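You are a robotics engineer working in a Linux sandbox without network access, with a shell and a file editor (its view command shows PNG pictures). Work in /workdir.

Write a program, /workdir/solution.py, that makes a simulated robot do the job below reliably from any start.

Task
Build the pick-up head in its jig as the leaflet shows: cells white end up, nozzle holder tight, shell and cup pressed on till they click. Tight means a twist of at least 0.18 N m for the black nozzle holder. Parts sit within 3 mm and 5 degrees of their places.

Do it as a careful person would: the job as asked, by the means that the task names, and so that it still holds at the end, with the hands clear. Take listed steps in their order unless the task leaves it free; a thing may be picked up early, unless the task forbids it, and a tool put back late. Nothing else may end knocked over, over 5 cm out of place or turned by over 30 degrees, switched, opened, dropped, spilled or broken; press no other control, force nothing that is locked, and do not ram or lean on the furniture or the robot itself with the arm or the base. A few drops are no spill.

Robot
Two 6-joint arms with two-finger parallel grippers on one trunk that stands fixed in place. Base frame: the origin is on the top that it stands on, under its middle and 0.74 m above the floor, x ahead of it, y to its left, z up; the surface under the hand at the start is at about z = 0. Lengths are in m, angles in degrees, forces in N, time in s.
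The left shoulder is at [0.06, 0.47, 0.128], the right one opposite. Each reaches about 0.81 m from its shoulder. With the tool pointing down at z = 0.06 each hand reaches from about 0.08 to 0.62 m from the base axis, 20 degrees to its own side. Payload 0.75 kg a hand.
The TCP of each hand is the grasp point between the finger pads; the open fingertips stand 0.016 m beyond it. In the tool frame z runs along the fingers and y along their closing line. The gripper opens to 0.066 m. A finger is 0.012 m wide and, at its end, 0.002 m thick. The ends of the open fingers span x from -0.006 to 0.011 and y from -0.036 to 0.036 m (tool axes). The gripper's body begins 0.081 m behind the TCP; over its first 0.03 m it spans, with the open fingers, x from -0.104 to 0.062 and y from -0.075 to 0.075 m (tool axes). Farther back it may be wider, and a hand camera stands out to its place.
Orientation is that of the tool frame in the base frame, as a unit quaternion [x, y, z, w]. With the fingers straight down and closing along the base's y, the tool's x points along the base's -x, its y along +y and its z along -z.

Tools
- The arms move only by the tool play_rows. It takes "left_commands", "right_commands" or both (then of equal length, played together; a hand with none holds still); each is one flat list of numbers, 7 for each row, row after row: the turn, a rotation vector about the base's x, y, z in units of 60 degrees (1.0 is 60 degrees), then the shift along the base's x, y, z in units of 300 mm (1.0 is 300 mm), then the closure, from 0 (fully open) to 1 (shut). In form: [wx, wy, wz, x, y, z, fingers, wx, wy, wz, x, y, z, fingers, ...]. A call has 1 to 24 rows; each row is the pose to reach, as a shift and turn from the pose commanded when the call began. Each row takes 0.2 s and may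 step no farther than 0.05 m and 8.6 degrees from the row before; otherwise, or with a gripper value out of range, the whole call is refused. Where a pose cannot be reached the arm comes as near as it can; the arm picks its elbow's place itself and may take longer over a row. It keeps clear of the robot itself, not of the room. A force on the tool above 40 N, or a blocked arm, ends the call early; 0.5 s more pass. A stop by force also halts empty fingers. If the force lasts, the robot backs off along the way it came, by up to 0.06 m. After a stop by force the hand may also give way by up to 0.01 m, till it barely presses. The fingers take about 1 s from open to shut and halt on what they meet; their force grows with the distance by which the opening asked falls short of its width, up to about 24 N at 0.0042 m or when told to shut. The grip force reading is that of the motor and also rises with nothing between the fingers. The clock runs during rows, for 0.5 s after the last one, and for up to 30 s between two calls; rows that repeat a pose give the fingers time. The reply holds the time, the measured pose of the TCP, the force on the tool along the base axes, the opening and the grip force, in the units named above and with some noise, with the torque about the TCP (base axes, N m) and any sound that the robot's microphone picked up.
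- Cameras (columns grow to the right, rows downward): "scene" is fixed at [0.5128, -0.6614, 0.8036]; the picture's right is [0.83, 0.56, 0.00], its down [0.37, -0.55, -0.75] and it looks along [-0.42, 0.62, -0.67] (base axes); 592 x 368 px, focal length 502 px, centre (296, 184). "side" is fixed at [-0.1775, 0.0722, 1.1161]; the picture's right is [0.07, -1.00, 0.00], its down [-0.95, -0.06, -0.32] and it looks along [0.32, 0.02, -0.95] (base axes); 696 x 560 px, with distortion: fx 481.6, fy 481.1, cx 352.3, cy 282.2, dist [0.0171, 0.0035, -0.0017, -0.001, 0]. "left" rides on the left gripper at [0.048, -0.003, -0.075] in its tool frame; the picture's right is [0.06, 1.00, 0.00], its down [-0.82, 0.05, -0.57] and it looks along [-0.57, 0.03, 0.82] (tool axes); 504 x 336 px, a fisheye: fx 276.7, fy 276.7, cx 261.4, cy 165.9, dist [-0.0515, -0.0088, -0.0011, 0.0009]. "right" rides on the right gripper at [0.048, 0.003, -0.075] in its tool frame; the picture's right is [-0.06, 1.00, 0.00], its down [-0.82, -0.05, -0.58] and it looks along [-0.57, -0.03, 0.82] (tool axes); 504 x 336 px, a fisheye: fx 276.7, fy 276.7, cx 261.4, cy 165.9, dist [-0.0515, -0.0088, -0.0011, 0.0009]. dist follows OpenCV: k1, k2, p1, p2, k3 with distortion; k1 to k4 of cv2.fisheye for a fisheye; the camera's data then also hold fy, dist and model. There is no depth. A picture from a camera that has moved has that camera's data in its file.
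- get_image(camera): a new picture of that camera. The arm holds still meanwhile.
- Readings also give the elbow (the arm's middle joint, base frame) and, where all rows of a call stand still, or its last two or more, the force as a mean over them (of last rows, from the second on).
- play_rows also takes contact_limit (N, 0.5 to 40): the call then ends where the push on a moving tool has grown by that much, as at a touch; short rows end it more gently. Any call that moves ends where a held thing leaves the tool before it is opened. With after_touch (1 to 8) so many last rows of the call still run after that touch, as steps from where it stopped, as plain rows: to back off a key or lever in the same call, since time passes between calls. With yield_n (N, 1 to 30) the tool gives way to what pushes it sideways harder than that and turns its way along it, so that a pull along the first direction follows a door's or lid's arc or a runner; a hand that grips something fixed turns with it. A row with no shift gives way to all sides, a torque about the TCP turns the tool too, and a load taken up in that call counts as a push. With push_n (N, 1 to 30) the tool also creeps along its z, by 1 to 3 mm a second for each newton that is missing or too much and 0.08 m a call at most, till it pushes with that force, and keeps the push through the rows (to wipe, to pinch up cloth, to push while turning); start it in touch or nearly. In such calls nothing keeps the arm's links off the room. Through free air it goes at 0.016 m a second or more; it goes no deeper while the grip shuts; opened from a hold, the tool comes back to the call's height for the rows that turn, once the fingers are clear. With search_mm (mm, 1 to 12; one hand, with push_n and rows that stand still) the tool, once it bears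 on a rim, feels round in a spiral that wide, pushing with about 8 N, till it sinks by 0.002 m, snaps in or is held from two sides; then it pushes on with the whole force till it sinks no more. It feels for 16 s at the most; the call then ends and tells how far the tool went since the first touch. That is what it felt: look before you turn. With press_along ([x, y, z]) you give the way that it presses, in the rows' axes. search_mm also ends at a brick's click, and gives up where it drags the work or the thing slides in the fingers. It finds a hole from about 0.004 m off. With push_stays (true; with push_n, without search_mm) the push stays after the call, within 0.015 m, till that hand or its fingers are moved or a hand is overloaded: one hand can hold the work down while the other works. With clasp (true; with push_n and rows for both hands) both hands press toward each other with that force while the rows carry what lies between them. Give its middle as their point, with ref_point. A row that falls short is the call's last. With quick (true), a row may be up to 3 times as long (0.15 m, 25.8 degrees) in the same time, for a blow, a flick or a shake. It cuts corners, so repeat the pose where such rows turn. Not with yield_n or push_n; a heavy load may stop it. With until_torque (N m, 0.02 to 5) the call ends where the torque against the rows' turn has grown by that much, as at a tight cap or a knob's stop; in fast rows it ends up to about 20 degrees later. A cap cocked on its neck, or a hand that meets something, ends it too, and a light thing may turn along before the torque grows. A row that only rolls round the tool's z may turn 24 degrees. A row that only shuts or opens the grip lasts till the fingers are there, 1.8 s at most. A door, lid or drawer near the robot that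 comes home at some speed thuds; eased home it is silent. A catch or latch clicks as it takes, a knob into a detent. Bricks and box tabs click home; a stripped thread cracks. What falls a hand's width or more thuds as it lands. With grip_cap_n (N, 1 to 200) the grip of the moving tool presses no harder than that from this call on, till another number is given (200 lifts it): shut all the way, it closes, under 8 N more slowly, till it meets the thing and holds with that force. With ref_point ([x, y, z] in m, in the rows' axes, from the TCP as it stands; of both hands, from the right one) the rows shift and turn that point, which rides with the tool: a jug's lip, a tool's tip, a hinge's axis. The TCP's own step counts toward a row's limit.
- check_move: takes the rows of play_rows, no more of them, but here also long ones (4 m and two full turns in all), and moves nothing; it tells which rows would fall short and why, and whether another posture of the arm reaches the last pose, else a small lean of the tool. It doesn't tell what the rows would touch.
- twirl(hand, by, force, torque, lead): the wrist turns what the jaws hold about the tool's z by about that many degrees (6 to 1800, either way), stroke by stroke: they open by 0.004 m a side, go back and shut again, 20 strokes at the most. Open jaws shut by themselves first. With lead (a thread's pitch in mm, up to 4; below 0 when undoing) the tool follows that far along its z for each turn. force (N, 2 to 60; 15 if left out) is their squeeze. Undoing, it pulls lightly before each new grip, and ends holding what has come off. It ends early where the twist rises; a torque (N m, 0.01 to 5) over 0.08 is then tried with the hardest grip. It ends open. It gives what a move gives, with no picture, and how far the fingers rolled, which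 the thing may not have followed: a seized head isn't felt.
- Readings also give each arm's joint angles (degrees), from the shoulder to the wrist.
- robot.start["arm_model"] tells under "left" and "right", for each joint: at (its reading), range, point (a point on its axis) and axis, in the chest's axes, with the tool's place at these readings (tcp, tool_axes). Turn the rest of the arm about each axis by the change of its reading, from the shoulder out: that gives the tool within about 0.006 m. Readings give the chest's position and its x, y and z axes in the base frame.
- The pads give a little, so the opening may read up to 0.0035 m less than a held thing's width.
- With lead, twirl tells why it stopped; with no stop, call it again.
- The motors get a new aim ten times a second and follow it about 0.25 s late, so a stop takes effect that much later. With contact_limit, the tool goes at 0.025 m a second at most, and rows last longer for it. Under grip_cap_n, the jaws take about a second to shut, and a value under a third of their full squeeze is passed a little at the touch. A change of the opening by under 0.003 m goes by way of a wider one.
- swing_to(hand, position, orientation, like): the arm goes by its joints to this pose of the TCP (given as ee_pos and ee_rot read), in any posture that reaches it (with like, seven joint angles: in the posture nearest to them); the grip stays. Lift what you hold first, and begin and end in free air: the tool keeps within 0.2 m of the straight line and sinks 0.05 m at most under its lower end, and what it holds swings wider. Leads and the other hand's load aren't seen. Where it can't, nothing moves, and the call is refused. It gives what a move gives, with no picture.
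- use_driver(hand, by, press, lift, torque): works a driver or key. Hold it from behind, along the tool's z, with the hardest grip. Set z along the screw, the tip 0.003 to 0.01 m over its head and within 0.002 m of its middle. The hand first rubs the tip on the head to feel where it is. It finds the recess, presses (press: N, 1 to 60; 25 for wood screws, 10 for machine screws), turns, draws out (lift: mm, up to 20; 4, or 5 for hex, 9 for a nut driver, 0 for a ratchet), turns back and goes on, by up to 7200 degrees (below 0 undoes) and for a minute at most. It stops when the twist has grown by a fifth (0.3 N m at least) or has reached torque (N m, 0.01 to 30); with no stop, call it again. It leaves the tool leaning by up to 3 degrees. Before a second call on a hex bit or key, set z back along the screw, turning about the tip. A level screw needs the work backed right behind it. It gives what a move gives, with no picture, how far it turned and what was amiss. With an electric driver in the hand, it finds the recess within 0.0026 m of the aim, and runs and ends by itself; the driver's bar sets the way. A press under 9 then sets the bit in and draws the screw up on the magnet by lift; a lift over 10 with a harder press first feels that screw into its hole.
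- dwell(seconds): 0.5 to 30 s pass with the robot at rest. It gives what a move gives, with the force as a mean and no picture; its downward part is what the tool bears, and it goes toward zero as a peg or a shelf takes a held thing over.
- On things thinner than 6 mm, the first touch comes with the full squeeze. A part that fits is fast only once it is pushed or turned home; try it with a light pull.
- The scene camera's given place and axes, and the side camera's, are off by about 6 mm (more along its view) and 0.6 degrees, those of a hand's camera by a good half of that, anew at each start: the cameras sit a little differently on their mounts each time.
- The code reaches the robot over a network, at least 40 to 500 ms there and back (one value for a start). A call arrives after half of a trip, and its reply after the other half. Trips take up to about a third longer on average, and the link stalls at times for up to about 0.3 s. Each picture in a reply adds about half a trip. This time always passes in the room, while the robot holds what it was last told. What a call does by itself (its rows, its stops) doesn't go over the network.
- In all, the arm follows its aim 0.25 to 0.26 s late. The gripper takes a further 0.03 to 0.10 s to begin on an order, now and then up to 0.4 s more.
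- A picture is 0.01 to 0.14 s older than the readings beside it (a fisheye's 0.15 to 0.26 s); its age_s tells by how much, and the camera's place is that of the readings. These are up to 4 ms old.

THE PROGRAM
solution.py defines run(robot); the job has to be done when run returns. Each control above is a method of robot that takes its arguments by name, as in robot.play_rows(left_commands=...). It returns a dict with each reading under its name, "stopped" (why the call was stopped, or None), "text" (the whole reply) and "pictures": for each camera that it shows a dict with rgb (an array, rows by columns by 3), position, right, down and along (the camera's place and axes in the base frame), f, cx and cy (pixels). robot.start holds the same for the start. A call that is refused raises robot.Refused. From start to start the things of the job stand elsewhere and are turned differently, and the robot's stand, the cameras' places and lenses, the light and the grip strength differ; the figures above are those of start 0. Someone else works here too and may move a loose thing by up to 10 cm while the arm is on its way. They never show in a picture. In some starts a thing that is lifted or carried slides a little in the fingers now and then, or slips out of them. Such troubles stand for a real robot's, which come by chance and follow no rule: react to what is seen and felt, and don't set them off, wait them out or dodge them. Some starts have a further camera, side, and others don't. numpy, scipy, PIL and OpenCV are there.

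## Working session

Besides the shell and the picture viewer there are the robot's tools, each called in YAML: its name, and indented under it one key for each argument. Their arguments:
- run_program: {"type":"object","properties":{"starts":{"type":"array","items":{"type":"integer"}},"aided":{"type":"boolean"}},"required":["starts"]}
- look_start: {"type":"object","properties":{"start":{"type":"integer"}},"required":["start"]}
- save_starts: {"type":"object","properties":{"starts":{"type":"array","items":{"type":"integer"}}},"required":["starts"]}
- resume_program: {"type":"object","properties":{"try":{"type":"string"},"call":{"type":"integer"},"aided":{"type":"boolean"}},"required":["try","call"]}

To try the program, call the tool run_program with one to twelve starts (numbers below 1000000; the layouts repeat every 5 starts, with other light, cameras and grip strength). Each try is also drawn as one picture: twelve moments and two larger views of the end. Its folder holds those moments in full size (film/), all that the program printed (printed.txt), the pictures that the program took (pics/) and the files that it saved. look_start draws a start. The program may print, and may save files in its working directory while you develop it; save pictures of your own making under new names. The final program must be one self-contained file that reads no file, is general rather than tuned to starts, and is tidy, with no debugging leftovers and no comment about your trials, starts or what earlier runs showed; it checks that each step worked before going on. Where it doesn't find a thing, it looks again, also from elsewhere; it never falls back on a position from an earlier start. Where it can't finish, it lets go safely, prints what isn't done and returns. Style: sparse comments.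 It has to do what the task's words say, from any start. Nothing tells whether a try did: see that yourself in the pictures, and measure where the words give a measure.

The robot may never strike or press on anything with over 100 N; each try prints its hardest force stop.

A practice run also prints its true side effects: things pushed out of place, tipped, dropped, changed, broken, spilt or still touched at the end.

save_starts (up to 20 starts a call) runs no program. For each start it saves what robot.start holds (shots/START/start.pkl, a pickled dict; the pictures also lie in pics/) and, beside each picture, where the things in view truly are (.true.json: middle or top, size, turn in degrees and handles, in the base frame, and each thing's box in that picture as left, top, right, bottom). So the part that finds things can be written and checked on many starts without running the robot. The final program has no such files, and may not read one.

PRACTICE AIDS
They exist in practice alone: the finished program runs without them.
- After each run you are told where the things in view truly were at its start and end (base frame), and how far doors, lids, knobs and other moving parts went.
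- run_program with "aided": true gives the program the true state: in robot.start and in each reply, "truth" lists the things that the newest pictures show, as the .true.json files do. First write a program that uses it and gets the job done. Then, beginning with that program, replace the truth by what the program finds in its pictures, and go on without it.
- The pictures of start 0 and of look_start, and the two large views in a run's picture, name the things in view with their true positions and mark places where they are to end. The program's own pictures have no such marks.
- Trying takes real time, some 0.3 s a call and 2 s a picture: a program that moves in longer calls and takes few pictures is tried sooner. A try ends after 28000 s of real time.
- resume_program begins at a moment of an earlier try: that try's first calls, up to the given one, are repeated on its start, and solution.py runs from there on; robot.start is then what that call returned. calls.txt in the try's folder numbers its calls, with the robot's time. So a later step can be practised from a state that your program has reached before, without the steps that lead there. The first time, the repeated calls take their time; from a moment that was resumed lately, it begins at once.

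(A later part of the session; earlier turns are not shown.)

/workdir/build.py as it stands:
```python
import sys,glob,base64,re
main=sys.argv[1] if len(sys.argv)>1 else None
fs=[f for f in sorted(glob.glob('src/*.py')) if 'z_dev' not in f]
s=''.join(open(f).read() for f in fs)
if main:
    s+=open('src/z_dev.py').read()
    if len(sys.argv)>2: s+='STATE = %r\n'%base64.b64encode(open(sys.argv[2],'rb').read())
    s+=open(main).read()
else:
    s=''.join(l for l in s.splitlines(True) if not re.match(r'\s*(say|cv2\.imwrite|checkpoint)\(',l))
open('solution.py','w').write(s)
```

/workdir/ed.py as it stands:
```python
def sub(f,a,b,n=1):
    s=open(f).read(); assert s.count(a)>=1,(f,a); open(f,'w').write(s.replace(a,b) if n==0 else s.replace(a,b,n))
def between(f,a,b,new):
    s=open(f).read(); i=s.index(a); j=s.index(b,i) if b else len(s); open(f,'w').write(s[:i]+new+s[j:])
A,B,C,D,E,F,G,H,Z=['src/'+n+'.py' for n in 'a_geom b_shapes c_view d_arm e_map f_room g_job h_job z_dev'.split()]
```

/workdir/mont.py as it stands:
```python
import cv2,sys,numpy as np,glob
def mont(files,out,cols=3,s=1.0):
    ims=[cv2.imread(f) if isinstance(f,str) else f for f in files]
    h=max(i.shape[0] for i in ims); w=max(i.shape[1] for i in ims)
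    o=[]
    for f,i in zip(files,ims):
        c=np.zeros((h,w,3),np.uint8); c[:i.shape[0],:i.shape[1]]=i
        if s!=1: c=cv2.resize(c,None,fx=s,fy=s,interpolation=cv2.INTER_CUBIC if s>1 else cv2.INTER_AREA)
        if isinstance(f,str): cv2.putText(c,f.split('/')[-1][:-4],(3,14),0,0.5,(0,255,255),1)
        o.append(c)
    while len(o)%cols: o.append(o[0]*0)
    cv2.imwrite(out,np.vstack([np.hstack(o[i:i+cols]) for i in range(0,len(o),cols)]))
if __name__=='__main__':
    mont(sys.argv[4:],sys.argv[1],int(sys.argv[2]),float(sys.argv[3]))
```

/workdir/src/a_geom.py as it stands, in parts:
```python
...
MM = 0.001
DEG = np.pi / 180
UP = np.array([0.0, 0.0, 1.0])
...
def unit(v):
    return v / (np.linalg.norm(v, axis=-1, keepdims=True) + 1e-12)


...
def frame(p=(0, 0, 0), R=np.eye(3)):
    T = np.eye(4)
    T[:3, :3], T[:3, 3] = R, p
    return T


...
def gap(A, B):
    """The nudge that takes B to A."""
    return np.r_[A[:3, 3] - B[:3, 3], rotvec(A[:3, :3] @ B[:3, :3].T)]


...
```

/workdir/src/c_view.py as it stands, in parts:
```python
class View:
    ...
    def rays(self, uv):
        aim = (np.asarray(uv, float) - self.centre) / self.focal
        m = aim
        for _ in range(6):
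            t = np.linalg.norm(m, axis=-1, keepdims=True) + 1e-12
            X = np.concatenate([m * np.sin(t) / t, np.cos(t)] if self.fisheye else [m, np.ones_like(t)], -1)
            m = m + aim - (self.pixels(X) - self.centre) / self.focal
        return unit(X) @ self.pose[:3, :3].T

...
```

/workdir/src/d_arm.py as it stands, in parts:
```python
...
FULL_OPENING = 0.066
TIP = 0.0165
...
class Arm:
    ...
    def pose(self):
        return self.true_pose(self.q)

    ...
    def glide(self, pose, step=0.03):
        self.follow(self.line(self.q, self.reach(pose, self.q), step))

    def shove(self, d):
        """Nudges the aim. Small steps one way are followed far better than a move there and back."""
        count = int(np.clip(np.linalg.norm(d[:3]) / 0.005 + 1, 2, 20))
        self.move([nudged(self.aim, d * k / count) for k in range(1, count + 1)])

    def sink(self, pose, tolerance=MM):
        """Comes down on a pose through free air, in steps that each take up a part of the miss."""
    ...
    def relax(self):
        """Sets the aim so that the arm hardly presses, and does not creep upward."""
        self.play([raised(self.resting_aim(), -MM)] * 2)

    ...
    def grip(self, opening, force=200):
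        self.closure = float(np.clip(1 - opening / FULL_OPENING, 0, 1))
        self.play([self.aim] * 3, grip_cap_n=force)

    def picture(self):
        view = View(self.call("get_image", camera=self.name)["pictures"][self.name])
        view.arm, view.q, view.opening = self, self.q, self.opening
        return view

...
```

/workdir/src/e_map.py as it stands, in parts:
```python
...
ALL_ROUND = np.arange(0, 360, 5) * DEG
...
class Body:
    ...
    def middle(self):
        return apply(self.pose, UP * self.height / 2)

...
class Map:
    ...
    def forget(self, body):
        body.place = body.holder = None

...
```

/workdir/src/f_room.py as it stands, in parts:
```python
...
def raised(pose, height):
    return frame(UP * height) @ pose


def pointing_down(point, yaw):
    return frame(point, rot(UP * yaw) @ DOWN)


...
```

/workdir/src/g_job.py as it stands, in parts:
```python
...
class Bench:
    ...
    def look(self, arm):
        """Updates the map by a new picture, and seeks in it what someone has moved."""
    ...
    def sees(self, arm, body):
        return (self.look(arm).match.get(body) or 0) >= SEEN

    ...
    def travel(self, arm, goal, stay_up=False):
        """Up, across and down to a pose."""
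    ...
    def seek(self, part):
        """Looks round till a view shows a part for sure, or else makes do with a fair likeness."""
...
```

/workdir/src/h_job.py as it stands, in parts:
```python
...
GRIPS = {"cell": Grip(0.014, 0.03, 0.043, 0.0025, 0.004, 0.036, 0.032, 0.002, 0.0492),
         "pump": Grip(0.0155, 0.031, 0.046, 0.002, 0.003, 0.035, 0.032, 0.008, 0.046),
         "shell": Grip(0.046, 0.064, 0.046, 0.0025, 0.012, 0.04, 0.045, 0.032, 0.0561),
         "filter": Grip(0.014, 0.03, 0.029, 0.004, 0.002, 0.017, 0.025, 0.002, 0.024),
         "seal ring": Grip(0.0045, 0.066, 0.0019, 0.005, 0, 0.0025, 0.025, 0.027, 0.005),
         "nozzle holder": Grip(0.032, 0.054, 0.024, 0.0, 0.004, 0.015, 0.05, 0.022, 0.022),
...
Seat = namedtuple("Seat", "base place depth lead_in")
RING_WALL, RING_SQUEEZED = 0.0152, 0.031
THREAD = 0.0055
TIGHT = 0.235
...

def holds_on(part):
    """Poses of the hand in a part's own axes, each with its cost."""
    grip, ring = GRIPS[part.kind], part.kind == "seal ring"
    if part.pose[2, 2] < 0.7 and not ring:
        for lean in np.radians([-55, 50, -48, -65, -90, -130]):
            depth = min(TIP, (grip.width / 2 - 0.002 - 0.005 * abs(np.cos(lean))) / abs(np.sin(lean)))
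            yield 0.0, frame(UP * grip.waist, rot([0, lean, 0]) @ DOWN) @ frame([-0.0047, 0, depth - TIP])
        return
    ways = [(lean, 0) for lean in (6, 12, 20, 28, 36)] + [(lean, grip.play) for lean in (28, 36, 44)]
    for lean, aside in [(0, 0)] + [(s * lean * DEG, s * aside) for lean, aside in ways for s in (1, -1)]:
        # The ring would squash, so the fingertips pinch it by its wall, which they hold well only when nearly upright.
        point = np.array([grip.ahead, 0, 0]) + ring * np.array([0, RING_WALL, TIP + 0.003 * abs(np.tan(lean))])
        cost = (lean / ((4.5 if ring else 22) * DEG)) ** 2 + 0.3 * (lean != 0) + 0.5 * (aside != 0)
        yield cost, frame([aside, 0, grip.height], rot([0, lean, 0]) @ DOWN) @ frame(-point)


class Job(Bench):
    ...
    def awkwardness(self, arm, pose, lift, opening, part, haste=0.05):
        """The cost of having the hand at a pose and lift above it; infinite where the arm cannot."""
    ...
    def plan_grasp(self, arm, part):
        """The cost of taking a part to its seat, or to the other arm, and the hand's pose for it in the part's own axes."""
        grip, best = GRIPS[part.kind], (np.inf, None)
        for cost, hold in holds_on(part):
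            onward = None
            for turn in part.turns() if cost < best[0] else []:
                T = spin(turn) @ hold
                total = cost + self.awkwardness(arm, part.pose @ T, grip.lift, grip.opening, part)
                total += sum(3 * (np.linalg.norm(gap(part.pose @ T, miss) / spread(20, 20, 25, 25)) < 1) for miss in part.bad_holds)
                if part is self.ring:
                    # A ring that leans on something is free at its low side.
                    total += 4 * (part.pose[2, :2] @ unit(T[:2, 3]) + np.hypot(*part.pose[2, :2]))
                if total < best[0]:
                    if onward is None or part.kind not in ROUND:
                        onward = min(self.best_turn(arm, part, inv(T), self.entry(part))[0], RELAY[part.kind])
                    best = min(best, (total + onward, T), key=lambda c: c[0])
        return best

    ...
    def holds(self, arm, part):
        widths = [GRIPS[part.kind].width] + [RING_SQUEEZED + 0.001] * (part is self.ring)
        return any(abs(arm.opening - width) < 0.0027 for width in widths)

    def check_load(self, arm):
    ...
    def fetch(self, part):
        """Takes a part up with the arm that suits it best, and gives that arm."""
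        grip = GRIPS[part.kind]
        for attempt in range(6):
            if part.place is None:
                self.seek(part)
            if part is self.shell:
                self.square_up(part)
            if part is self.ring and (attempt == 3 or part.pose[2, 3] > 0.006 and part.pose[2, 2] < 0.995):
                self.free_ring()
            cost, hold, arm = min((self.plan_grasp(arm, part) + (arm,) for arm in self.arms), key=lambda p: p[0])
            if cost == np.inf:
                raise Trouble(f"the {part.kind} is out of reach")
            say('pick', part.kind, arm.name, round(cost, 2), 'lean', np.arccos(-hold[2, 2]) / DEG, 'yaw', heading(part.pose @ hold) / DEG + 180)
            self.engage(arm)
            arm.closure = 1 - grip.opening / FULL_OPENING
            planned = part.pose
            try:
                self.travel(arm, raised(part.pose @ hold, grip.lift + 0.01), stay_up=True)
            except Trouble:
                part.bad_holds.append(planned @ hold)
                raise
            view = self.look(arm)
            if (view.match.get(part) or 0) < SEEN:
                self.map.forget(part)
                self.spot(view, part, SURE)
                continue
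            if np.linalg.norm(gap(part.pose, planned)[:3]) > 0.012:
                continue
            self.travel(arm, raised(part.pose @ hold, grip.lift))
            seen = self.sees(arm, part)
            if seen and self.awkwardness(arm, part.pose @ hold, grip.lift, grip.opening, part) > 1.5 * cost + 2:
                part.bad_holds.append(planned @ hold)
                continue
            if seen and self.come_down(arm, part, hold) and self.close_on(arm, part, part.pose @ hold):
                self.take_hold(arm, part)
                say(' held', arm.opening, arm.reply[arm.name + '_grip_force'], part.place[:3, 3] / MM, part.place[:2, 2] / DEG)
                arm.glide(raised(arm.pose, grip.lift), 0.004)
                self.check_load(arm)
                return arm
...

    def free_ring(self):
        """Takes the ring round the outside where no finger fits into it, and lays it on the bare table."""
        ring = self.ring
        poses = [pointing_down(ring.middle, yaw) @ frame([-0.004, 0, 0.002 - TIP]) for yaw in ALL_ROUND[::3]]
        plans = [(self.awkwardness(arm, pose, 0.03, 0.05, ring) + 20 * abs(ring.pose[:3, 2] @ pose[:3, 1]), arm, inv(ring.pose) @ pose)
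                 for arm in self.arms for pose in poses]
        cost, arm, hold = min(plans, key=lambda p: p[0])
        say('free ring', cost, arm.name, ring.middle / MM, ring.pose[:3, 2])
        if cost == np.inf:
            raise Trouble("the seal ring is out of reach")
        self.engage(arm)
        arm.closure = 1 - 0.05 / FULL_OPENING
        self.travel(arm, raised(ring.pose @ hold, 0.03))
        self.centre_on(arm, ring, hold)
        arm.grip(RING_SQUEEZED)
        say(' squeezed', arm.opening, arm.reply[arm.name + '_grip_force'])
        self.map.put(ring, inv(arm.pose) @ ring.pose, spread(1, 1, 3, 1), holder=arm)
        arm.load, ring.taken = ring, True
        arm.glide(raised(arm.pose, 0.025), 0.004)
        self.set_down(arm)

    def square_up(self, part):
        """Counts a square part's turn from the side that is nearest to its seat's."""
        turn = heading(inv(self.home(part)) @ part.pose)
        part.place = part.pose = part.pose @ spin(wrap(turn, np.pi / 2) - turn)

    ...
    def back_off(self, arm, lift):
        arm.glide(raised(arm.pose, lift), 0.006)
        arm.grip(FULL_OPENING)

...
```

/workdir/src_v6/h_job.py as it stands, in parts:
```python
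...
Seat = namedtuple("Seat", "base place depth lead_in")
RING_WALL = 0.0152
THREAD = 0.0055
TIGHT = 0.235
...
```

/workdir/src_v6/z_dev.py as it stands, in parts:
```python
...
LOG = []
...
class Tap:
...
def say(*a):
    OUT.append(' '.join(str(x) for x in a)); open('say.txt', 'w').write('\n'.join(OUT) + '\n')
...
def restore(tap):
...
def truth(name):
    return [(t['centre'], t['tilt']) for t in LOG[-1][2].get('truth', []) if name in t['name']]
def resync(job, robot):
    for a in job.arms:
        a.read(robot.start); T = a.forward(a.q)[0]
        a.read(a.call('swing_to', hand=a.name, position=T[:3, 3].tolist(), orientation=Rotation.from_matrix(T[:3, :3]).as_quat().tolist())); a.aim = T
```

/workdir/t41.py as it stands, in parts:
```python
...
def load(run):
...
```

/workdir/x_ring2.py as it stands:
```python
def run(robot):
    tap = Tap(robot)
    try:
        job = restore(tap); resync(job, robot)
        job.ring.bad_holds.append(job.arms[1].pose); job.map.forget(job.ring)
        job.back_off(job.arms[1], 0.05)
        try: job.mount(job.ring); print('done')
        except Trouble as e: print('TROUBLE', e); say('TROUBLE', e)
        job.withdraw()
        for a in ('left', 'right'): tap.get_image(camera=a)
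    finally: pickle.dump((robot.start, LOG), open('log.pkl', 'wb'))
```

resume_program:
  try: "053_start122"
  call: 299
  aided: true

```text
start 122: the program ran to its end; ended at 1363 s after 422 calls; force stops 0; side effects: none; picture: runs/054_start122/film.png
truly, at the start (base frame, m): purple cell middle [0.003, 0.338, 0.029], turned 93.0 degrees; purple cell middle [0.005, 0.293, 0.029], turned 93.0 degrees; small air pump middle [0.007, 0.248, 0.03], turned 93.0 degrees; yellow filter middle [0.009, 0.203, 0.016], turned 93.0 degrees; green seal ring middle [0.033, -0.097, 0.015], turned 63.0 degrees; white shell middle [0.104, 0.336, 0.035], turned -98.0 degrees; black nozzle holder middle [0.173, 0.001, 0.026], turned 103.0 degrees; red suction cup middle [0.131, -0.231, 0.009], turned 115.0 degrees; leaflet middle [0.439, -0.53, 0.133], turned -90.0 degrees; white sample box right lid wing middle [0.201, -0.499, 0.002], turned to 0.0 degrees (shut 90.0, open 0.0); white sample box right back ear middle [0.212, -0.6, 0.002], turned to 0.0 degrees (shut 90.0, open 0.0); white sample box right side middle [0.212, -0.702, 0.002], turned to -0.0 degrees (shut 90.0, open 0.0); white sample box lid middle [0.1, -0.502, 0.002], turned to -0.0 degrees (shut 90.0, open 0.0); white sample box back wall middle [0.1, -0.599, 0.002], turned to -0.0 degrees (shut 90.0, open 0.0); leaflet middle [0.369, 0.106, 0.133], turned -92.0 degrees; white sample box middle [0.1, -0.702, 0.002], turned 0.0 degrees
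truly, at the end (base frame, m): purple cell middle [0.15, 0.08, 0.039], turned 148.0 degrees; purple cell middle [0.151, 0.099, 0.039], turned 121.0 degrees; small air pump middle [0.131, 0.09, 0.04], turned 170.0 degrees; yellow filter middle [0.141, 0.089, 0.088], turned 109.0 degrees; green seal ring middle [0.027, -0.087, 0.015], turned 62.0 degrees; white shell middle [0.14, 0.09, 0.055], turned -90.0 degrees; black nozzle holder middle [0.173, 0.001, 0.026], turned 103.0 degrees; red suction cup middle [0.131, -0.231, 0.009], turned 115.0 degrees; leaflet middle [0.439, -0.53, 0.133], turned -90.0 degrees; white sample box right lid wing middle [0.201, -0.499, 0.002], turned to 0.0 degrees (shut 90.0, open 0.0); white sample box lid flap middle [0.1, -0.41, 0.002], turned to 0.0 degrees (shut 90.0, open 0.0); white sample box lid middle [0.1, -0.502, 0.002], turned to -0.0 degrees (shut 90.0, open 0.0); leaflet middle [0.369, 0.106, 0.133], turned -92.0 degrees; white sample box right back ear middle [0.212, -0.6, 0.002], turned to 0.0 degrees (shut 90.0, open 0.0); parts block middle [0.006, 0.27, 0.007], turned -87.0 degrees; white sample box back wall middle [0.1, -0.599, 0.002], turned to -0.0 degrees (shut 90.0, open 0.0)
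truly, parts that move: white sample box right lid wing turns from 90 (shut) to 0 (open) degrees: 0 at the start, 0 to 0 on the way, 0 at the end; white sample box right back ear turns from 90 (shut) to 0 (open) degrees: 0 at the start, 0 to 0 on the way, 0 at the end; white sample box right side turns from 90 (shut) to 0 (open) degrees: -0 at the start, -0 to -0 on the way, -0 at the end; white sample box lid turns from 90 (shut) to 0 (open) degrees: -0 at the start, -0 to -0 on the way, -0 at the end; white sample box back wall turns from 90 (shut) to 0 (open) degrees: -0 at the start, -0 to -0 on the way, -0 at the end; white sample box lid flap turns from 90 (shut) to 0 (open) degrees: 0 at the start, 0 to 0 on the way, 0 at the end
Fitting the seal ring: the right arm fell short.
Fitting the seal ring: the right arm was stopped (stopped in row 4 (right hand): the held thing left the tool; the commanded pose is now the measured one).
Fitting the seal ring: the left arm was stopped (stopped in row 4 (left hand): the held thing left the tool; the commanded pose is now the measured one).
Fitting the seal ring: the right arm was stopped (stopped in row 4 (right hand): the held thing left the tool; the commanded pose is now the measured one).
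Fitting the seal ring: the right arm was stopped (stopped in row 4 (right hand): the held thing left the tool; the commanded pose is now the measured one).
Fitting the seal ring: the right arm was stopped (stopped in row 5 (right hand): the held thing left the tool; the commanded pose is now the measured one).
Fitting the seal ring: the right arm was stopped (stopped in row 5 (right hand): the held thing left the tool; the commanded pose is now the measured one).
Fitting the seal ring: the right arm fell short.
Fitting the seal ring: the right arm was stopped (stopped in row 4 (right hand): the held thing left the tool; the commanded pose is now the measured one).
Fitting the seal ring: the right arm was stopped (stopped in row 4 (right hand): the held thing left the tool; the commanded pose is now the measured one).
TROUBLE the seal ring could not be fitted
```

```bash
cd /workdir; grep -v route runs/054_start122/say.txt | cut -c1-180 | head -70; python3 - <<'EOF'
import pickle
s,L=pickle.load(open('runs/054_start122/log.pkl','rb'))
for i,(n,k,o) in enumerate(L[:50]):
    if n=='get_image': print(i,[(t['centre'],t.get('tilt')) for t in o.get('truth',[]) if 'seal' in t['name']])
EOF
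```

```text
 look1 c5 [-0.1  -0.1   0.34 -0.04  0.05 -0.1 ] jig:0.87 shel:0.92 nozz:0.95 
  enter seal ring 0.5766958557385725 0.9636363636363636 [  45.92 -100.83   11.61] [-0.1  -0.13  0.99]
free ring 1.174844187946165 right [  45.92 -100.83   11.61] [-0.1  -0.13  0.99]
 look2 c9 [ 0.04 -0.17 -0.37 -0.15 -0.08  0.05] seal:0.80 
  sink [ -5.35  -0.36  17.44  -4.07 -22.15  -0.14] [-0.1  1.   2.5]
  sink [-2.69 -0.96  8.44 -1.5  -9.3  -0.17] [0.9 1.5 2.1]
  sink [-1.16  0.41  3.85 -0.16 -3.44 -0.02] [0.1 0.6 1.7]
  sink [-1.55  0.4   1.32 -0.6  -2.41 -0.52] [-0.6 -1.2  0.9]
  sink [-3.16 -0.28  1.12 -0.88 -1.99 -0.75] [-1.3 -1.2  1.2]
  sink [-3.37 -0.98  1.11 -1.28 -1.81 -0.83] [ 0.  -3.5  0.8]
  sink [-4.58 -1.66  1.8  -1.4  -1.35 -0.73] [-1.7 -4.3  0.5]
  sink [-4.76 -0.65  2.4  -1.37 -1.35 -0.57] [-0.5 -4.1 -0.2]
  sink [-4.34  0.34  2.7  -1.13 -1.35 -0.68] [-0.2 -3.6  1.5]
  sink [-4.34  0.74  2.9  -1.13 -1.35 -0.68] [-1.6 -4.  -1.4]
  sink [-4.01  1.83  3.9  -1.02 -1.12 -0.8 ] [-0.8 -3.4 -1. ]
TROUBLE the right arm fell short call 20
free ring 1.0269054705669056 right [ 46.09 -98.87  13.3 ] [ 0.27 -0.19  0.94]
 look3 c30 [ 0.55  0.26  0.13 -0.1  -0.14 -0.02] seal:0.89 cup:0.92 
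  sink [ 0.89  0.89 17.74 -0.32 -1.91  0.63] [0.  0.6 2.3]
  sink [-1.1   0.9   6.93 -0.39 -0.83  0.38] [0.4 1.1 2.1]
  sink [ 0.3   0.25  1.04  0.01 -0.23  0.37] [-0.7  1.4  2.6]
 look4 c33 [-0.17 -0.04 -0.08  0.03 -0.05 -0.06] seal:0.90 cup:0.92 
  sink [ 0.02  0.23 12.88 -0.17 -0.62  0.49] [-0.7  1.4  2.6]
  sink [-0.18  0.01  4.68 -0.2  -0.25  0.16] [-0.2  1.5  3. ]
  sink [-0.38  0.11  1.48 -0.17 -0.14 -0.2 ] [-0.2  1.3  2.9]
  sink [-0.29 -0.4  -0.02 -0.03 -0.06 -0.2 ] [-0.3  1.   1. ]
 squeezed 0.0341 21.7
TROUBLE the right arm was stopped (stopped in row 4 (right hand): the held thing left the tool; the commanded pose is now the measured one) call 39
set down seal ring 1.4813012630348268 [150. -90.   0.] 1.0
 look5 c43 [-0.07 -0.54  0.28  0.17  0.18  0.01] seal:0.00 jig:0.88 nozz:1.00 held [ 4.32  0.36 17.04] [-18.79  -1.71]
 look6 c45 [-0.11  0.01 -0.2  -0.06 -0.02  0.  ] seal:0.00 jig:0.92 held [ 4.32  0.36 17.04] [-18.79  -1.71]
 look7 c47 [-0.01  0.    0.   -0.    0.    0.  ] seal:0.00 held [ 4.32  0.36 17.04] [-18.79  -1.71]
 look8 c49 [ 0.06  0.11  0.49  0.01 -0.06  0.02] seal:0.00 nozz:0.54 held [ 4.32  0.36 17.04] [-18.79  -1.71]
  sink [-0.29 -1.21  7.06 -0.09  0.06  0.12] [-0.8  2.1  3. ]
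  sink [-0.1  -0.42  2.16 -0.07  0.07  0.02] [-1.   0.9  2.3]
  sink [-0.21 -0.12 -0.04 -0.15 -0.08  0.11] [0.7 0.2 2. ]
 look9 c52 [ 0.06 -0.06 -0.01 -0.02  0.02 -0.02] seal:0.00 nozz:0.67 held [ 4.32  0.36 17.04] [-18.79  -1.71]
  sink [-0.15 -0.18  7.95 -0.17 -0.06  0.09] [0.7 0.2 2. ]
  sink [-0.16  0.31  3.15  0.11  0.17  0.15] [-0.5  0.7  3.2]
  sink [-0.27  0.11  1.45  0.11  0.17  0.15] [0.  0.7 2.8]
  sink [ 1.11 -0.22  0.24  0.12 -0.15 -0.61] [0.1 0.6 2.4]
  sink [ 0.6  -0.51 -1.06 -0.18 -0.16 -0.29] [ 1.2 -1.3  3.3]
  step [ 0.66 -0.57  2.94] [ 1.2 -1.3  3.3] None | 
  step [ 0.66 -0.57  2.94] [ 0.2 -1.1  5.5] None | 
  step [ 0.56 -0.47  2.94] [-1.3 -6.   7.7] None | 
pick seal ring left 0.07 lean 0.0 yaw 218.76610893697318
 look10 c65 [-0.82 -0.34 -0.09  0.11  0.13  0.09] jig:0.79 seal:0.00 
  enter seal ring 0.5221526553383234 0.875 [ 47.04 -99.35  15.3 ] [ 0.31 -0.08  0.95]
free ring 0.6972917551643472 left [ 47.04 -99.35  15.3 ] [ 0.31 -0.08  0.95]
 look11 c68 [ 0.9   0.32 -0.37 -0.01 -0.09 -0.13] seal:0.90 
  sink [ 1.96  1.73 15.71 -0.72 -3.02  0.44] [ -0.4 -14.7   0.9]
  sink [-1.83  0.44 15.97 -1.19 -1.74 -0.03] [ 0.5 -5.7  1.4]
  sink [-0.16 -0.56 14.14 -1.22 -0.63  0.14] [-0.1  5.3  0.4]
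  sink [ 0.    0.39  5.64 -0.48  0.06  0.09] [ 0.1  5.8 -0.9]
  sink [-0.1   0.73 -0.67 -0.01  0.12  0.12] [ 0.  11.4 -0.1]
 look12 c73 [ 0.14 -0.06  0.05  0.    0.03 -0.01] seal:0.91 
  sink [ 0.09  0.69 11.44 -0.05  0.02  0.36] [ 0.  11.4 -0.1]
  sink [ 0.21 -1.44  8.14 -0.4  -0.06  0.4 ] [-0.6 -1.7  1.8]
  sink [ 0.32 -0.    0.68 -0.18  0.01  0.16] [-0.1 -4.3  2.2]
  sink [ 0.32  0.2   0.24 -0.07 -0.01  0.15] [ 0.1 -4.7  1.7]
 squeezed 0.0348 28.3
TROUBLE the left arm was stopped (stopped in row 4 (left hand): the held thing left the tool; the commanded pose is now the measured one) call 79
set down seal ring 1.2487337934040659 [150. -90.   0.] 1.0
 look13 c82 [-0.09 -0.13 -0.04 -0.   -0.02 -0.03] seal:0.00 nozz:0.36 held [ 4.69 -1.06 17.22] [-18.15   0.22]
 look14 c84 [ 0.14  0.04  0.29 -0.09 -0.04 -0.02] seal:0.00 nozz:0.80 held [ 4.69 -1.06 17.22] [-18.15   0.22]
 look15 c86 [-0.03  0.11  0.03 -0.12 -0.01  0.01] seal:0.00 nozz:0.84 held [ 4.69 -1.06 17.22] [-18.15   0.22]
 look16 c88 [-0.09 -0.01 -0.18 -0.05  0.04  0.02] seal:0.00 nozz:0.82 held [ 4.69 -1.06 17.22] [-18.15   0.22]
  sink [ 0.83  1.13  4.98  0.33 -0.02  0.25] [0.4 0.4 2.1]
  sink [0.55 1.7  0.22 0.64 0.08 0.31] [0.6 2.8 1.8]
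  sink [ 0.65  0.34 -0.2   0.13  0.04  0.14] [ 0.2 -2.8  0.9]
4 [([0.04, -0.1, 0.014], 22), ([0.034, -0.096, 0.008], 0)]
8 [([0.04, -0.1, 0.014], 22), ([0.034, -0.096, 0.008], 0)]
29 [([0.04, -0.1, 0.014], 22), ([0.034, -0.096, 0.008], 0)]
32 [([0.04, -0.1, 0.014], 22), ([0.034, -0.096, 0.008], 0)]
42 [([0.04, -0.098, 0.014], 22), ([0.034, -0.097, 0.008], 0)]
44 [([0.04, -0.098, 0.014], 22), ([0.034, -0.097, 0.008], 0)]
46 [([0.04, -0.098, 0.014], 22), ([0.034, -0.097, 0.008], 0)]
48 [([0.04, -0.098, 0.014], 22), ([0.034, -0.097, 0.008], 0)]
```

```bash
cd /workdir; python3 - <<'EOF'
import pickle,numpy as np
s,L=pickle.load(open('runs/054_start122/log.pkl','rb'))
for i in list(range(34,41))+list(range(75,81)):
    n,k,o=L[i]; a='right' if i<50 else 'left'
    if n=='get_image': continue
    print(i,n,o[a+'_ee_pos'],o[a+'_opening'],o[a+'_grip_force'],o[a+'_wrist_force'],o['stopped'],[l for l in o['text'].split('\n') if 'heard' in l])
EOF
python3 mont.py v/a.png 3 0.55 runs/054_start122/o00[1-4].jpg runs/054_start122/o01[12].jpg
```

```text
34 play_rows [0.0429, -0.102, 0.0284] 0.0495 0.0 [-0.2, 1.3, 2.9] None []
35 play_rows [0.043, -0.1025, 0.0269] 0.0495 0.0 [-0.3, 1.0, 1.0] None []
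36 play_rows [0.0428, -0.1023, 0.0269] 0.0495 0.0 [0.6, -4.1, -0.7] None []
37 play_rows [0.0428, -0.1021, 0.0271] 0.0341 21.7 [0.1, -2.6, 0.0] None []
38 play_rows [0.0433, -0.1004, 0.0372] 0.0309 0.1 [0.5, 0.3, 1.8] stopped in row 4 (right hand): the held thing left the tool; the commanded pose is now the measured one []
39 dwell [0.0433, -0.1004, 0.037] 0.0309 0.1 [0.9, 0.1, 0.8] None []
40 dwell [0.0433, -0.1004, 0.0369] 0.0309 0.1 [0.1, -0.4, 1.5] None []
75 play_rows [0.0616, -0.0854, 0.0239] 0.0501 0.0 [0.1, -4.7, 1.7] None []
76 play_rows [0.0615, -0.0851, 0.0244] 0.0501 0.0 [0.8, 8.6, -0.4] None []
77 play_rows [0.0615, -0.0846, 0.0241] 0.0348 28.3 [-0.3, 7.2, -0.5] None []
78 play_rows [0.0613, -0.0868, 0.0354] 0.0313 0.0 [-0.1, 3.5, -0.3] stopped in row 4 (left hand): the held thing left the tool; the commanded pose is now the measured one []
79 dwell [0.0613, -0.087, 0.0355] 0.0313 0.1 [-0.1, 5.7, -0.4] None []
80 play_rows [0.1599, -0.0723, 0.0993] 0.0313 0.0 [1.5, -10.4, -0.1] None []
```

View /workdir/v/a.png

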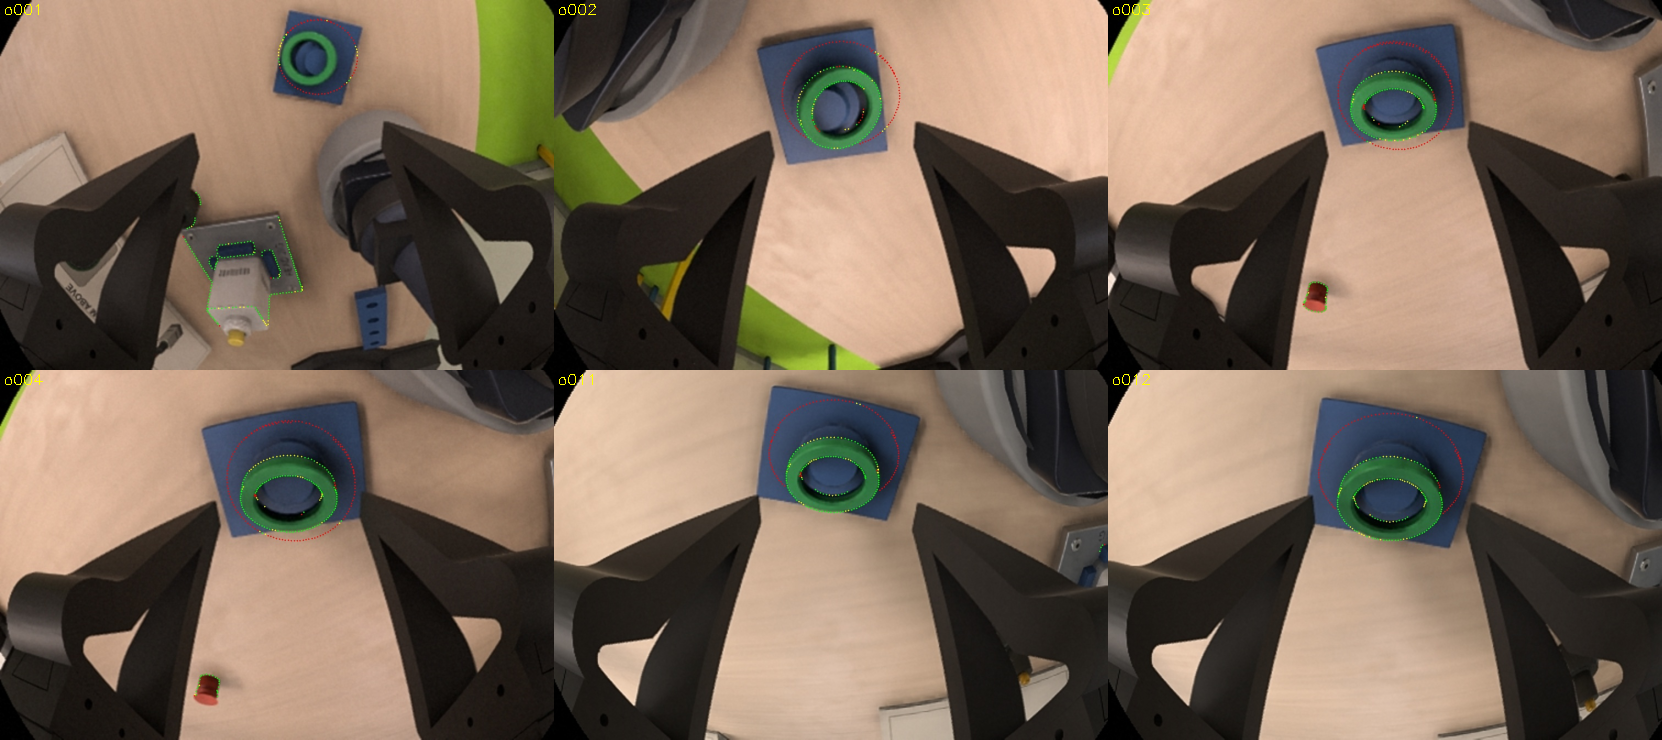

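```bash
cd /workdir; cat > x_ring3.py <<'EOF'
def run(robot):
    tap = Tap(robot)
    try:
        job = restore(tap); resync(job, robot); ring = job.ring; arm = job.arms[1]
        ring.bad_holds.append(arm.pose); job.map.forget(ring)
        job.back_off(arm, 0.05); job.seek(ring)
        job.travel(arm, pointing_down(ring.middle + UP * 0.05, -140 * DEG)); job.look(arm); job.look(arm)
        yaw = min(ALL_ROUND, key=lambda a: job.awkwardness(arm, pointing_down(ring.middle + UP * 0.012, a), 0.03, 0.05, ring) + 20 * abs(ring.pose[:3, 2] @ pointing_down(ring.middle, a)[:3, 1]))
        for depth, force in ((0.006, 3), (0.006, 8), (0.006, 200), (0.002, 3)):
            goal = lambda: pointing_down(ring.middle, yaw) @ frame([-0.004, 0, depth - TIP])
            arm.closure = 1 - 0.05 / FULL_OPENING
            job.travel(arm, raised(goal(), 0.03)); job.look(arm)
            arm.sink(raised(goal(), 0.012), 1.5 * MM); job.look(arm); arm.sink(goal(), 0.8 * MM); arm.relax()
            say('TRY', depth, force, ring.middle / MM, ring.pose[:3, 2], truth('seal'))
            arm.grip(0.02, force); say(' shut', arm.opening, arm.reply['right_grip_force'])
            arm.picture(); say(truth('seal'))
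            try:
                for k in range(5):
                    arm.shove(np.r_[0, 0, 0.004, 0, 0, 0]); v = arm.picture(); say(' up', arm.pose[2, 3] / MM, arm.opening, arm.force, truth('seal'))
                    cv2.imwrite(f'u{len(LOG)}.jpg', v.rgb[:, :, ::-1])
                break
            except Trouble as e: say('TROUBLE', e)
            arm.grip(0.05); arm.glide(raised(arm.pose, 0.03))
    finally: pickle.dump((robot.start, LOG), open('log.pkl', 'wb'))
EOF
python3 build.py x_ring3.py runs/053_start122/state_5.pkl; python3 -c "import solution"
```

```text
(no output)
```

resume_program:
  try: "053_start122"
  call: 299
  aided: true

```text
start 122: the program ran to its end; ended at 606 s after 35 calls; force stops 0; side effects: none; picture: runs/055_start122/film.png
truly, at the start (base frame, m): purple cell middle [0.003, 0.338, 0.029], turned 93.0 degrees; purple cell middle [0.005, 0.293, 0.029], turned 93.0 degrees; small air pump middle [0.007, 0.248, 0.03], turned 93.0 degrees; yellow filter middle [0.009, 0.203, 0.016], turned 93.0 degrees; green seal ring middle [0.033, -0.097, 0.015], turned 63.0 degrees; white shell middle [0.104, 0.336, 0.035], turned -98.0 degrees; black nozzle holder middle [0.173, 0.001, 0.026], turned 103.0 degrees; red suction cup middle [0.131, -0.231, 0.009], turned 115.0 degrees; leaflet middle [0.439, -0.53, 0.133], turned -90.0 degrees; white sample box right lid wing middle [0.201, -0.499, 0.002], turned to 0.0 degrees (shut 90.0, open 0.0); white sample box right back ear middle [0.212, -0.6, 0.002], turned to 0.0 degrees (shut 90.0, open 0.0); white sample box right side middle [0.212, -0.702, 0.002], turned to -0.0 degrees (shut 90.0, open 0.0); white sample box lid middle [0.1, -0.502, 0.002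], turned to -0.0 degrees (shut 90.0, open 0.0); white sample box back wall middle [0.1, -0.599, 0.002], turned to -0.0 degrees (shut 90.0, open 0.0); leaflet middle [0.369, 0.106, 0.133], turned -92.0 degrees; white sample box middle [0.1, -0.702, 0.002], turned 0.0 degrees
truly, at the end (base frame, m): yellow filter middle [0.141, 0.089, 0.088], turned 109.0 degrees; green seal ring middle [0.041, -0.103, 0.016], turned 69.0 degrees; white shell middle [0.14, 0.09, 0.055], turned -90.0 degrees; black nozzle holder middle [0.173, 0.001, 0.026], turned 103.0 degrees; red suction cup middle [0.131, -0.231, 0.009], turned 115.0 degrees; seal rest middle [0.034, -0.097, 0.008], turned -113.0 degrees; grey end plate middle [0.14, 0.09, 0.018], turned -90.0 degrees; leaflet middle [0.369, 0.106, 0.133], turned -92.0 degrees; parts block middle [0.006, 0.27, 0.007], turned -87.0 degrees; white sample box lid middle [0.1, -0.502, 0.002], turned to -0.0 degrees (shut 90.0, open 0.0); white sample box right lid wing middle [0.201, -0.499, 0.002], turned to 0.0 degrees (shut 90.0, open 0.0)
truly, parts that move: white sample box right lid wing turns from 90 (shut) to 0 (open) degrees: 0 at the start, 0 to 0 on the way, 0 at the end; white sample box right back ear turns from 90 (shut) to 0 (open) degrees: 0 at the start, 0 to 0 on the way, 0 at the end; white sample box right side turns from 90 (shut) to 0 (open) degrees: -0 at the start, -0 to -0 on the way, -0 at the end; white sample box lid turns from 90 (shut) to 0 (open) degrees: -0 at the start, -0 to -0 on the way, -0 at the end; white sample box back wall turns from 90 (shut) to 0 (open) degrees: -0 at the start, -0 to -0 on the way, -0 at the end
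```

```bash
cd /workdir; grep -v "route\|sink" runs/055_start122/say.txt | cut -c1-180 | head -70
```

```text
 look1 c5 [-0.07  0.04  0.35 -0.01  0.09 -0.11] jig:0.91 shel:0.93 nozz:1.00 
  enter seal ring 0.5841847373813724 0.9636363636363636 [  45.97 -100.65   11.5 ] [-0.16 -0.14  0.98]
 look2 c8 [-0.18 -0.58  0.   -0.23 -0.11 -0.05] seal:0.81 cup:0.88 
 look3 c9 [-0.   -0.09 -0.03  0.    0.02 -0.  ] seal:0.83 cup:0.88 
 look4 c14 [ 0.65  0.15 -0.32  0.02 -0.1   0.1 ] seal:0.91 cup:0.97 
 look5 c18 [-0.01 -0.03 -0.07  0.01 -0.05  0.04] seal:0.88 cup:0.95 
TRY 0.006 3 [ 45.87 -99.98  13.9 ] [ 0.31 -0.2   0.93] [([0.04, -0.1, 0.014], 22), ([0.034, -0.096, 0.008], 0)]
 shut 0.0352 6.1
[([0.039, -0.1, 0.014], 23), ([0.034, -0.097, 0.008], 0)]
 up 24.146271839241415 0.0352 [ 0.3 -1.4 -1.9] [([0.039, -0.101, 0.015], 22), ([0.034, -0.097, 0.008], 0)]
 up 25.538674928388954 0.0352 [-0.5 -0.8 -2.7] [([0.039, -0.102, 0.016], 22), ([0.034, -0.097, 0.008], 0)]
 up 30.43742057968906 0.0333 [-1.1  1.6 -3. ] [([0.04, -0.102, 0.016], 22), ([0.034, -0.097, 0.008], 0)]
 up 34.13365610210455 0.0337 [ 0.6 -0.6 -2.8] [([0.041, -0.103, 0.016], 22), ([0.034, -0.097, 0.008], 0)]
 up 36.43205466372811 0.0339 [-0.2 -1.  -3.6] [([0.041, -0.103, 0.016], 28), ([0.034, -0.097, 0.008], 0)]
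```

```bash
cd /workdir; ls runs/055_start122/ runs/055_start122/pics | tr '\n' ' '; python3 - <<'EOF'
import pickle,cv2,numpy as np
from mont import mont
s,L=pickle.load(open('runs/055_start122/log.pkl','rb'))
ims=[np.clip((o['pictures']['right']['rgb'][60:220,170:350,::-1]/255.)**0.7*255,0,255).astype(np.uint8) for n,k,o in L if n=='get_image'][-7:]
mont([ims[i] for i in (0,1,2,3,4,6)],'v/a.png',3,3)
o=[o for n,k,o in L if n=='get_image'][-1]
print([t for t in o['truth'] if 'seal' in t['name']])
EOF
```

```text
runs/055_start122/: calls.txt film film.png log.pkl o001.jpg o002.jpg o003.jpg o004.jpg o005.jpg pics printed.txt say.txt solution.py u27.jpg u29.jpg u31.jpg u33.jpg u35.jpg  runs/055_start122/pics: 348_right.json 348_right.png 351_right.json 351_right.png 352_right.json 352_right.png 358_right.json 358_right.png 362_right.json 362_right.png 369_right.json 369_right.png 371_right.json 371_right.png 374_right.json 374_right.png 376_right.json 376_right.png 378_right.json 378_right.png 380_right.json 380_right.png [{'name': 'green seal ring', 'centre': [0.041, -0.103, 0.016], 'size': [0.036, 0.036, 0.005], 'yaw': 69.0, 'tilt': 28, 'foot_top_z': [0.003, 0.028]}, {'name': 'seal rest', 'centre': [0.034, -0.097, 0.008], 'size': [0.06, 0.05, 0.016], 'yaw': -113.0, 'tilt': 0, 'foot_top_z': [0.0, 0.016]}]
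```

View /workdir/v/a.png

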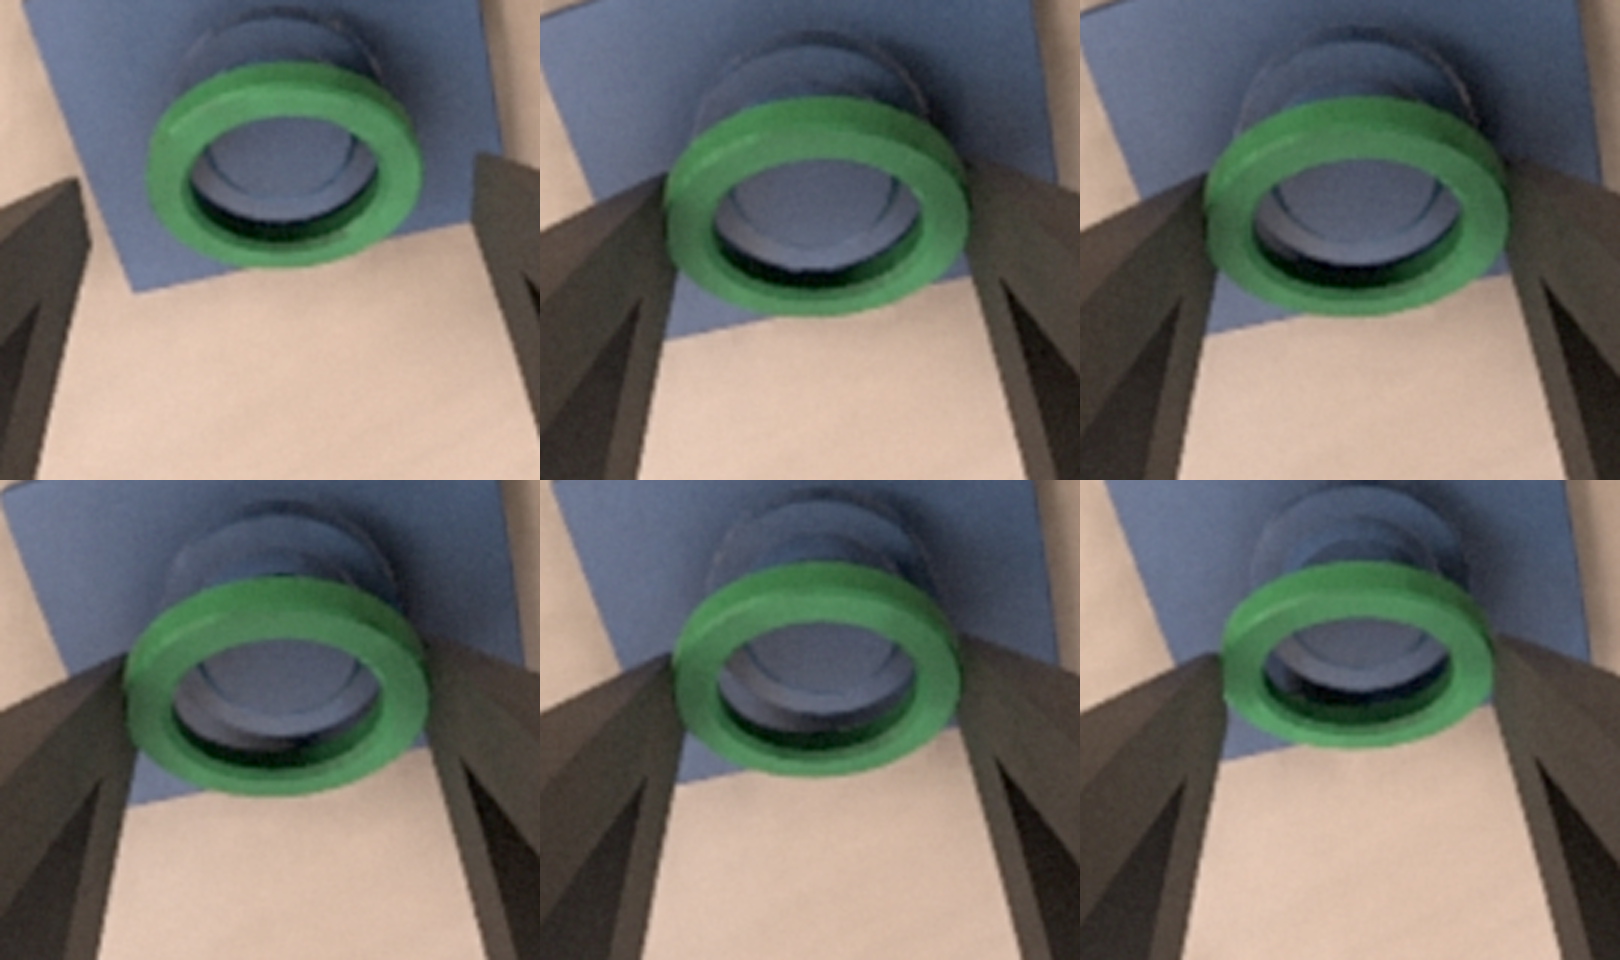

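```bash
cd /workdir; cat > e3.py <<'EOF'
from ed import *
between(H,"    def free_ring(self)","    def square_up(self","")
sub(H,"""            if part is self.ring and (attempt == 3 or part.pose[2, 3] > 0.006 and part.pose[2, 2] < 0.995):
                self.free_ring()
""","")
sub(H,"for attempt in range(6):","for _ in range(6):")
sub(H,"RING_WALL, RING_SQUEEZED = 0.0152, 0.031\n","RING_WALL = 0.0152\n")
sub(H,"""        widths = [GRIPS[part.kind].width] + [RING_SQUEEZED + 0.001] * (part is self.ring)
        return any(abs(arm.opening - width) < 0.0027 for width in widths)
""","""        return abs(arm.opening - GRIPS[part.kind].width) < 0.0027
""")
sub(H,"""                    # A ring that leans on something is free at its low side.
                    total += 4 * (part.pose[2, :2] @ unit(T[:2, 3]) + np.hypot(*part.pose[2, :2]))
""","""                    # A ring that leans on something is free at its low side, one that has tipped on its rest at its high side.
                    rise = part.pose[2, :2] @ unit(T[:2, 3])
                    total += 6 * (np.hypot(*part.pose[2, :2]) + (rise if part.middle[2] < 0.011 else -rise))
""")
sub(H,"""            if np.linalg.norm(gap(part.pose, planned)[:3]) > 0.012:
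                continue
            self.travel(arm, raised(part.pose @ hold, grip.lift))
            seen = self.sees(arm, part)
""","""            if differ(part.pose, planned):
                continue
            self.travel(arm, raised(part.pose @ hold, grip.lift))
            seen = self.sees(arm, part)
            if seen and differ(part.pose, planned):
                continue
""")
sub(H,"def holds_on(part):",'''def differ(pose, other):
    """Whether a part lies so differently that its hold has to be planned anew."""
    return np.linalg.norm((pose - other)[:3, 3]) > 0.012 or pose[:3, 2] @ other[:3, 2] < np.cos(7 * DEG)


def holds_on(part):''')
EOF
python3 e3.py; python3 build.py x_ring2.py runs/053_start122/state_5.pkl; python3 -c "import solution"
```

```text
(no output)
```

resume_program:
  try: "053_start122"
  call: 299
  aided: true

```text
start 122: the program ran to its end; ended at 710 s after 94 calls; force stops 0; side effects: none; picture: runs/056_start122/film.png
truly, at the start (base frame, m): purple cell middle [0.003, 0.338, 0.029], turned 93.0 degrees; purple cell middle [0.005, 0.293, 0.029], turned 93.0 degrees; small air pump middle [0.007, 0.248, 0.03], turned 93.0 degrees; yellow filter middle [0.009, 0.203, 0.016], turned 93.0 degrees; green seal ring middle [0.033, -0.097, 0.015], turned 63.0 degrees; white shell middle [0.104, 0.336, 0.035], turned -98.0 degrees; black nozzle holder middle [0.173, 0.001, 0.026], turned 103.0 degrees; red suction cup middle [0.131, -0.231, 0.009], turned 115.0 degrees; leaflet middle [0.439, -0.53, 0.133], turned -90.0 degrees; white sample box right lid wing middle [0.201, -0.499, 0.002], turned to 0.0 degrees (shut 90.0, open 0.0); white sample box right back ear middle [0.212, -0.6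, 0.002], turned to 0.0 degrees (shut 90.0, open 0.0); white sample box right side middle [0.212, -0.702, 0.002], turned to -0.0 degrees (shut 90.0, open 0.0); white sample box lid middle [0.1, -0.502, 0.002], turned to -0.0 degrees (shut 90.0, open 0.0); white sample box back wall middle [0.1, -0.599, 0.002], turned to -0.0 degrees (shut 90.0, open 0.0); leaflet middle [0.369, 0.106, 0.133], turned -92.0 degrees; white sample box middle [0.1, -0.702, 0.002], turned 0.0 degrees
truly, at the end (base frame, m): yellow filter middle [0.14, 0.09, 0.088], turned 108.0 degrees; green seal ring middle [0.14, 0.09, 0.079], turned 128.0 degrees; white shell middle [0.14, 0.09, 0.055], turned -90.0 degrees; black nozzle holder middle [0.173, 0.001, 0.026], turned 103.0 degrees; red suction cup middle [0.131, -0.231, 0.009], turned 115.0 degrees; leaflet middle [0.439, -0.53, 0.133], turned -90.0 degrees; white sample box right lid wing middle [0.201, -0.499, 0.002], turned to 0.0 degrees (shut 90.0, open 0.0); white sample box lid flap middle [0.1, -0.41, 0.002], turned to 0.0 degrees (shut 90.0, open 0.0); leaflet middle [0.369, 0.106, 0.133], turned -92.0 degrees; white sample box lid middle [0.1, -0.502, 0.002], turned to -0.0 degrees (shut 90.0, open 0.0); white sample box right back ear middle [0.212, -0.6, 0.002], turned to 0.0 degrees (shut 90.0, open 0.0); parts block middle [0.006, 0.27, 0.007], turned -87.0 degrees; white sample box back wall middle [0.1, -0.599, 0.002], turned to -0.0 degrees (shut 90.0, open 0.0); grey end plate middle [0.14, 0.09, 0.018], turned -90.0 degrees; white sample box right side middle [0.212, -0.702, 0.002], turned to -0.0 degrees (shut 90.0, open 0.0)
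truly, parts that move: white sample box right lid wing turns from 90 (shut) to 0 (open) degrees: 0 at the start, 0 to 0 on the way, 0 at the end; white sample box right back ear turns from 90 (shut) to 0 (open) degrees: 0 at the start, 0 to 0 on the way, 0 at the end; white sample box right side turns from 90 (shut) to 0 (open) degrees: -0 at the start, -0 to -0 on the way, -0 at the end; white sample box lid turns from 90 (shut) to 0 (open) degrees: -0 at the start, -0 to -0 on the way, -0 at the end; white sample box back wall turns from 90 (shut) to 0 (open) degrees: -0 at the start, -0 to -0 on the way, -0 at the end; white sample box lid flap turns from 90 (shut) to 0 (open) degrees: 0 at the start, 0 to 0 on the way, 0 at the end
done
```

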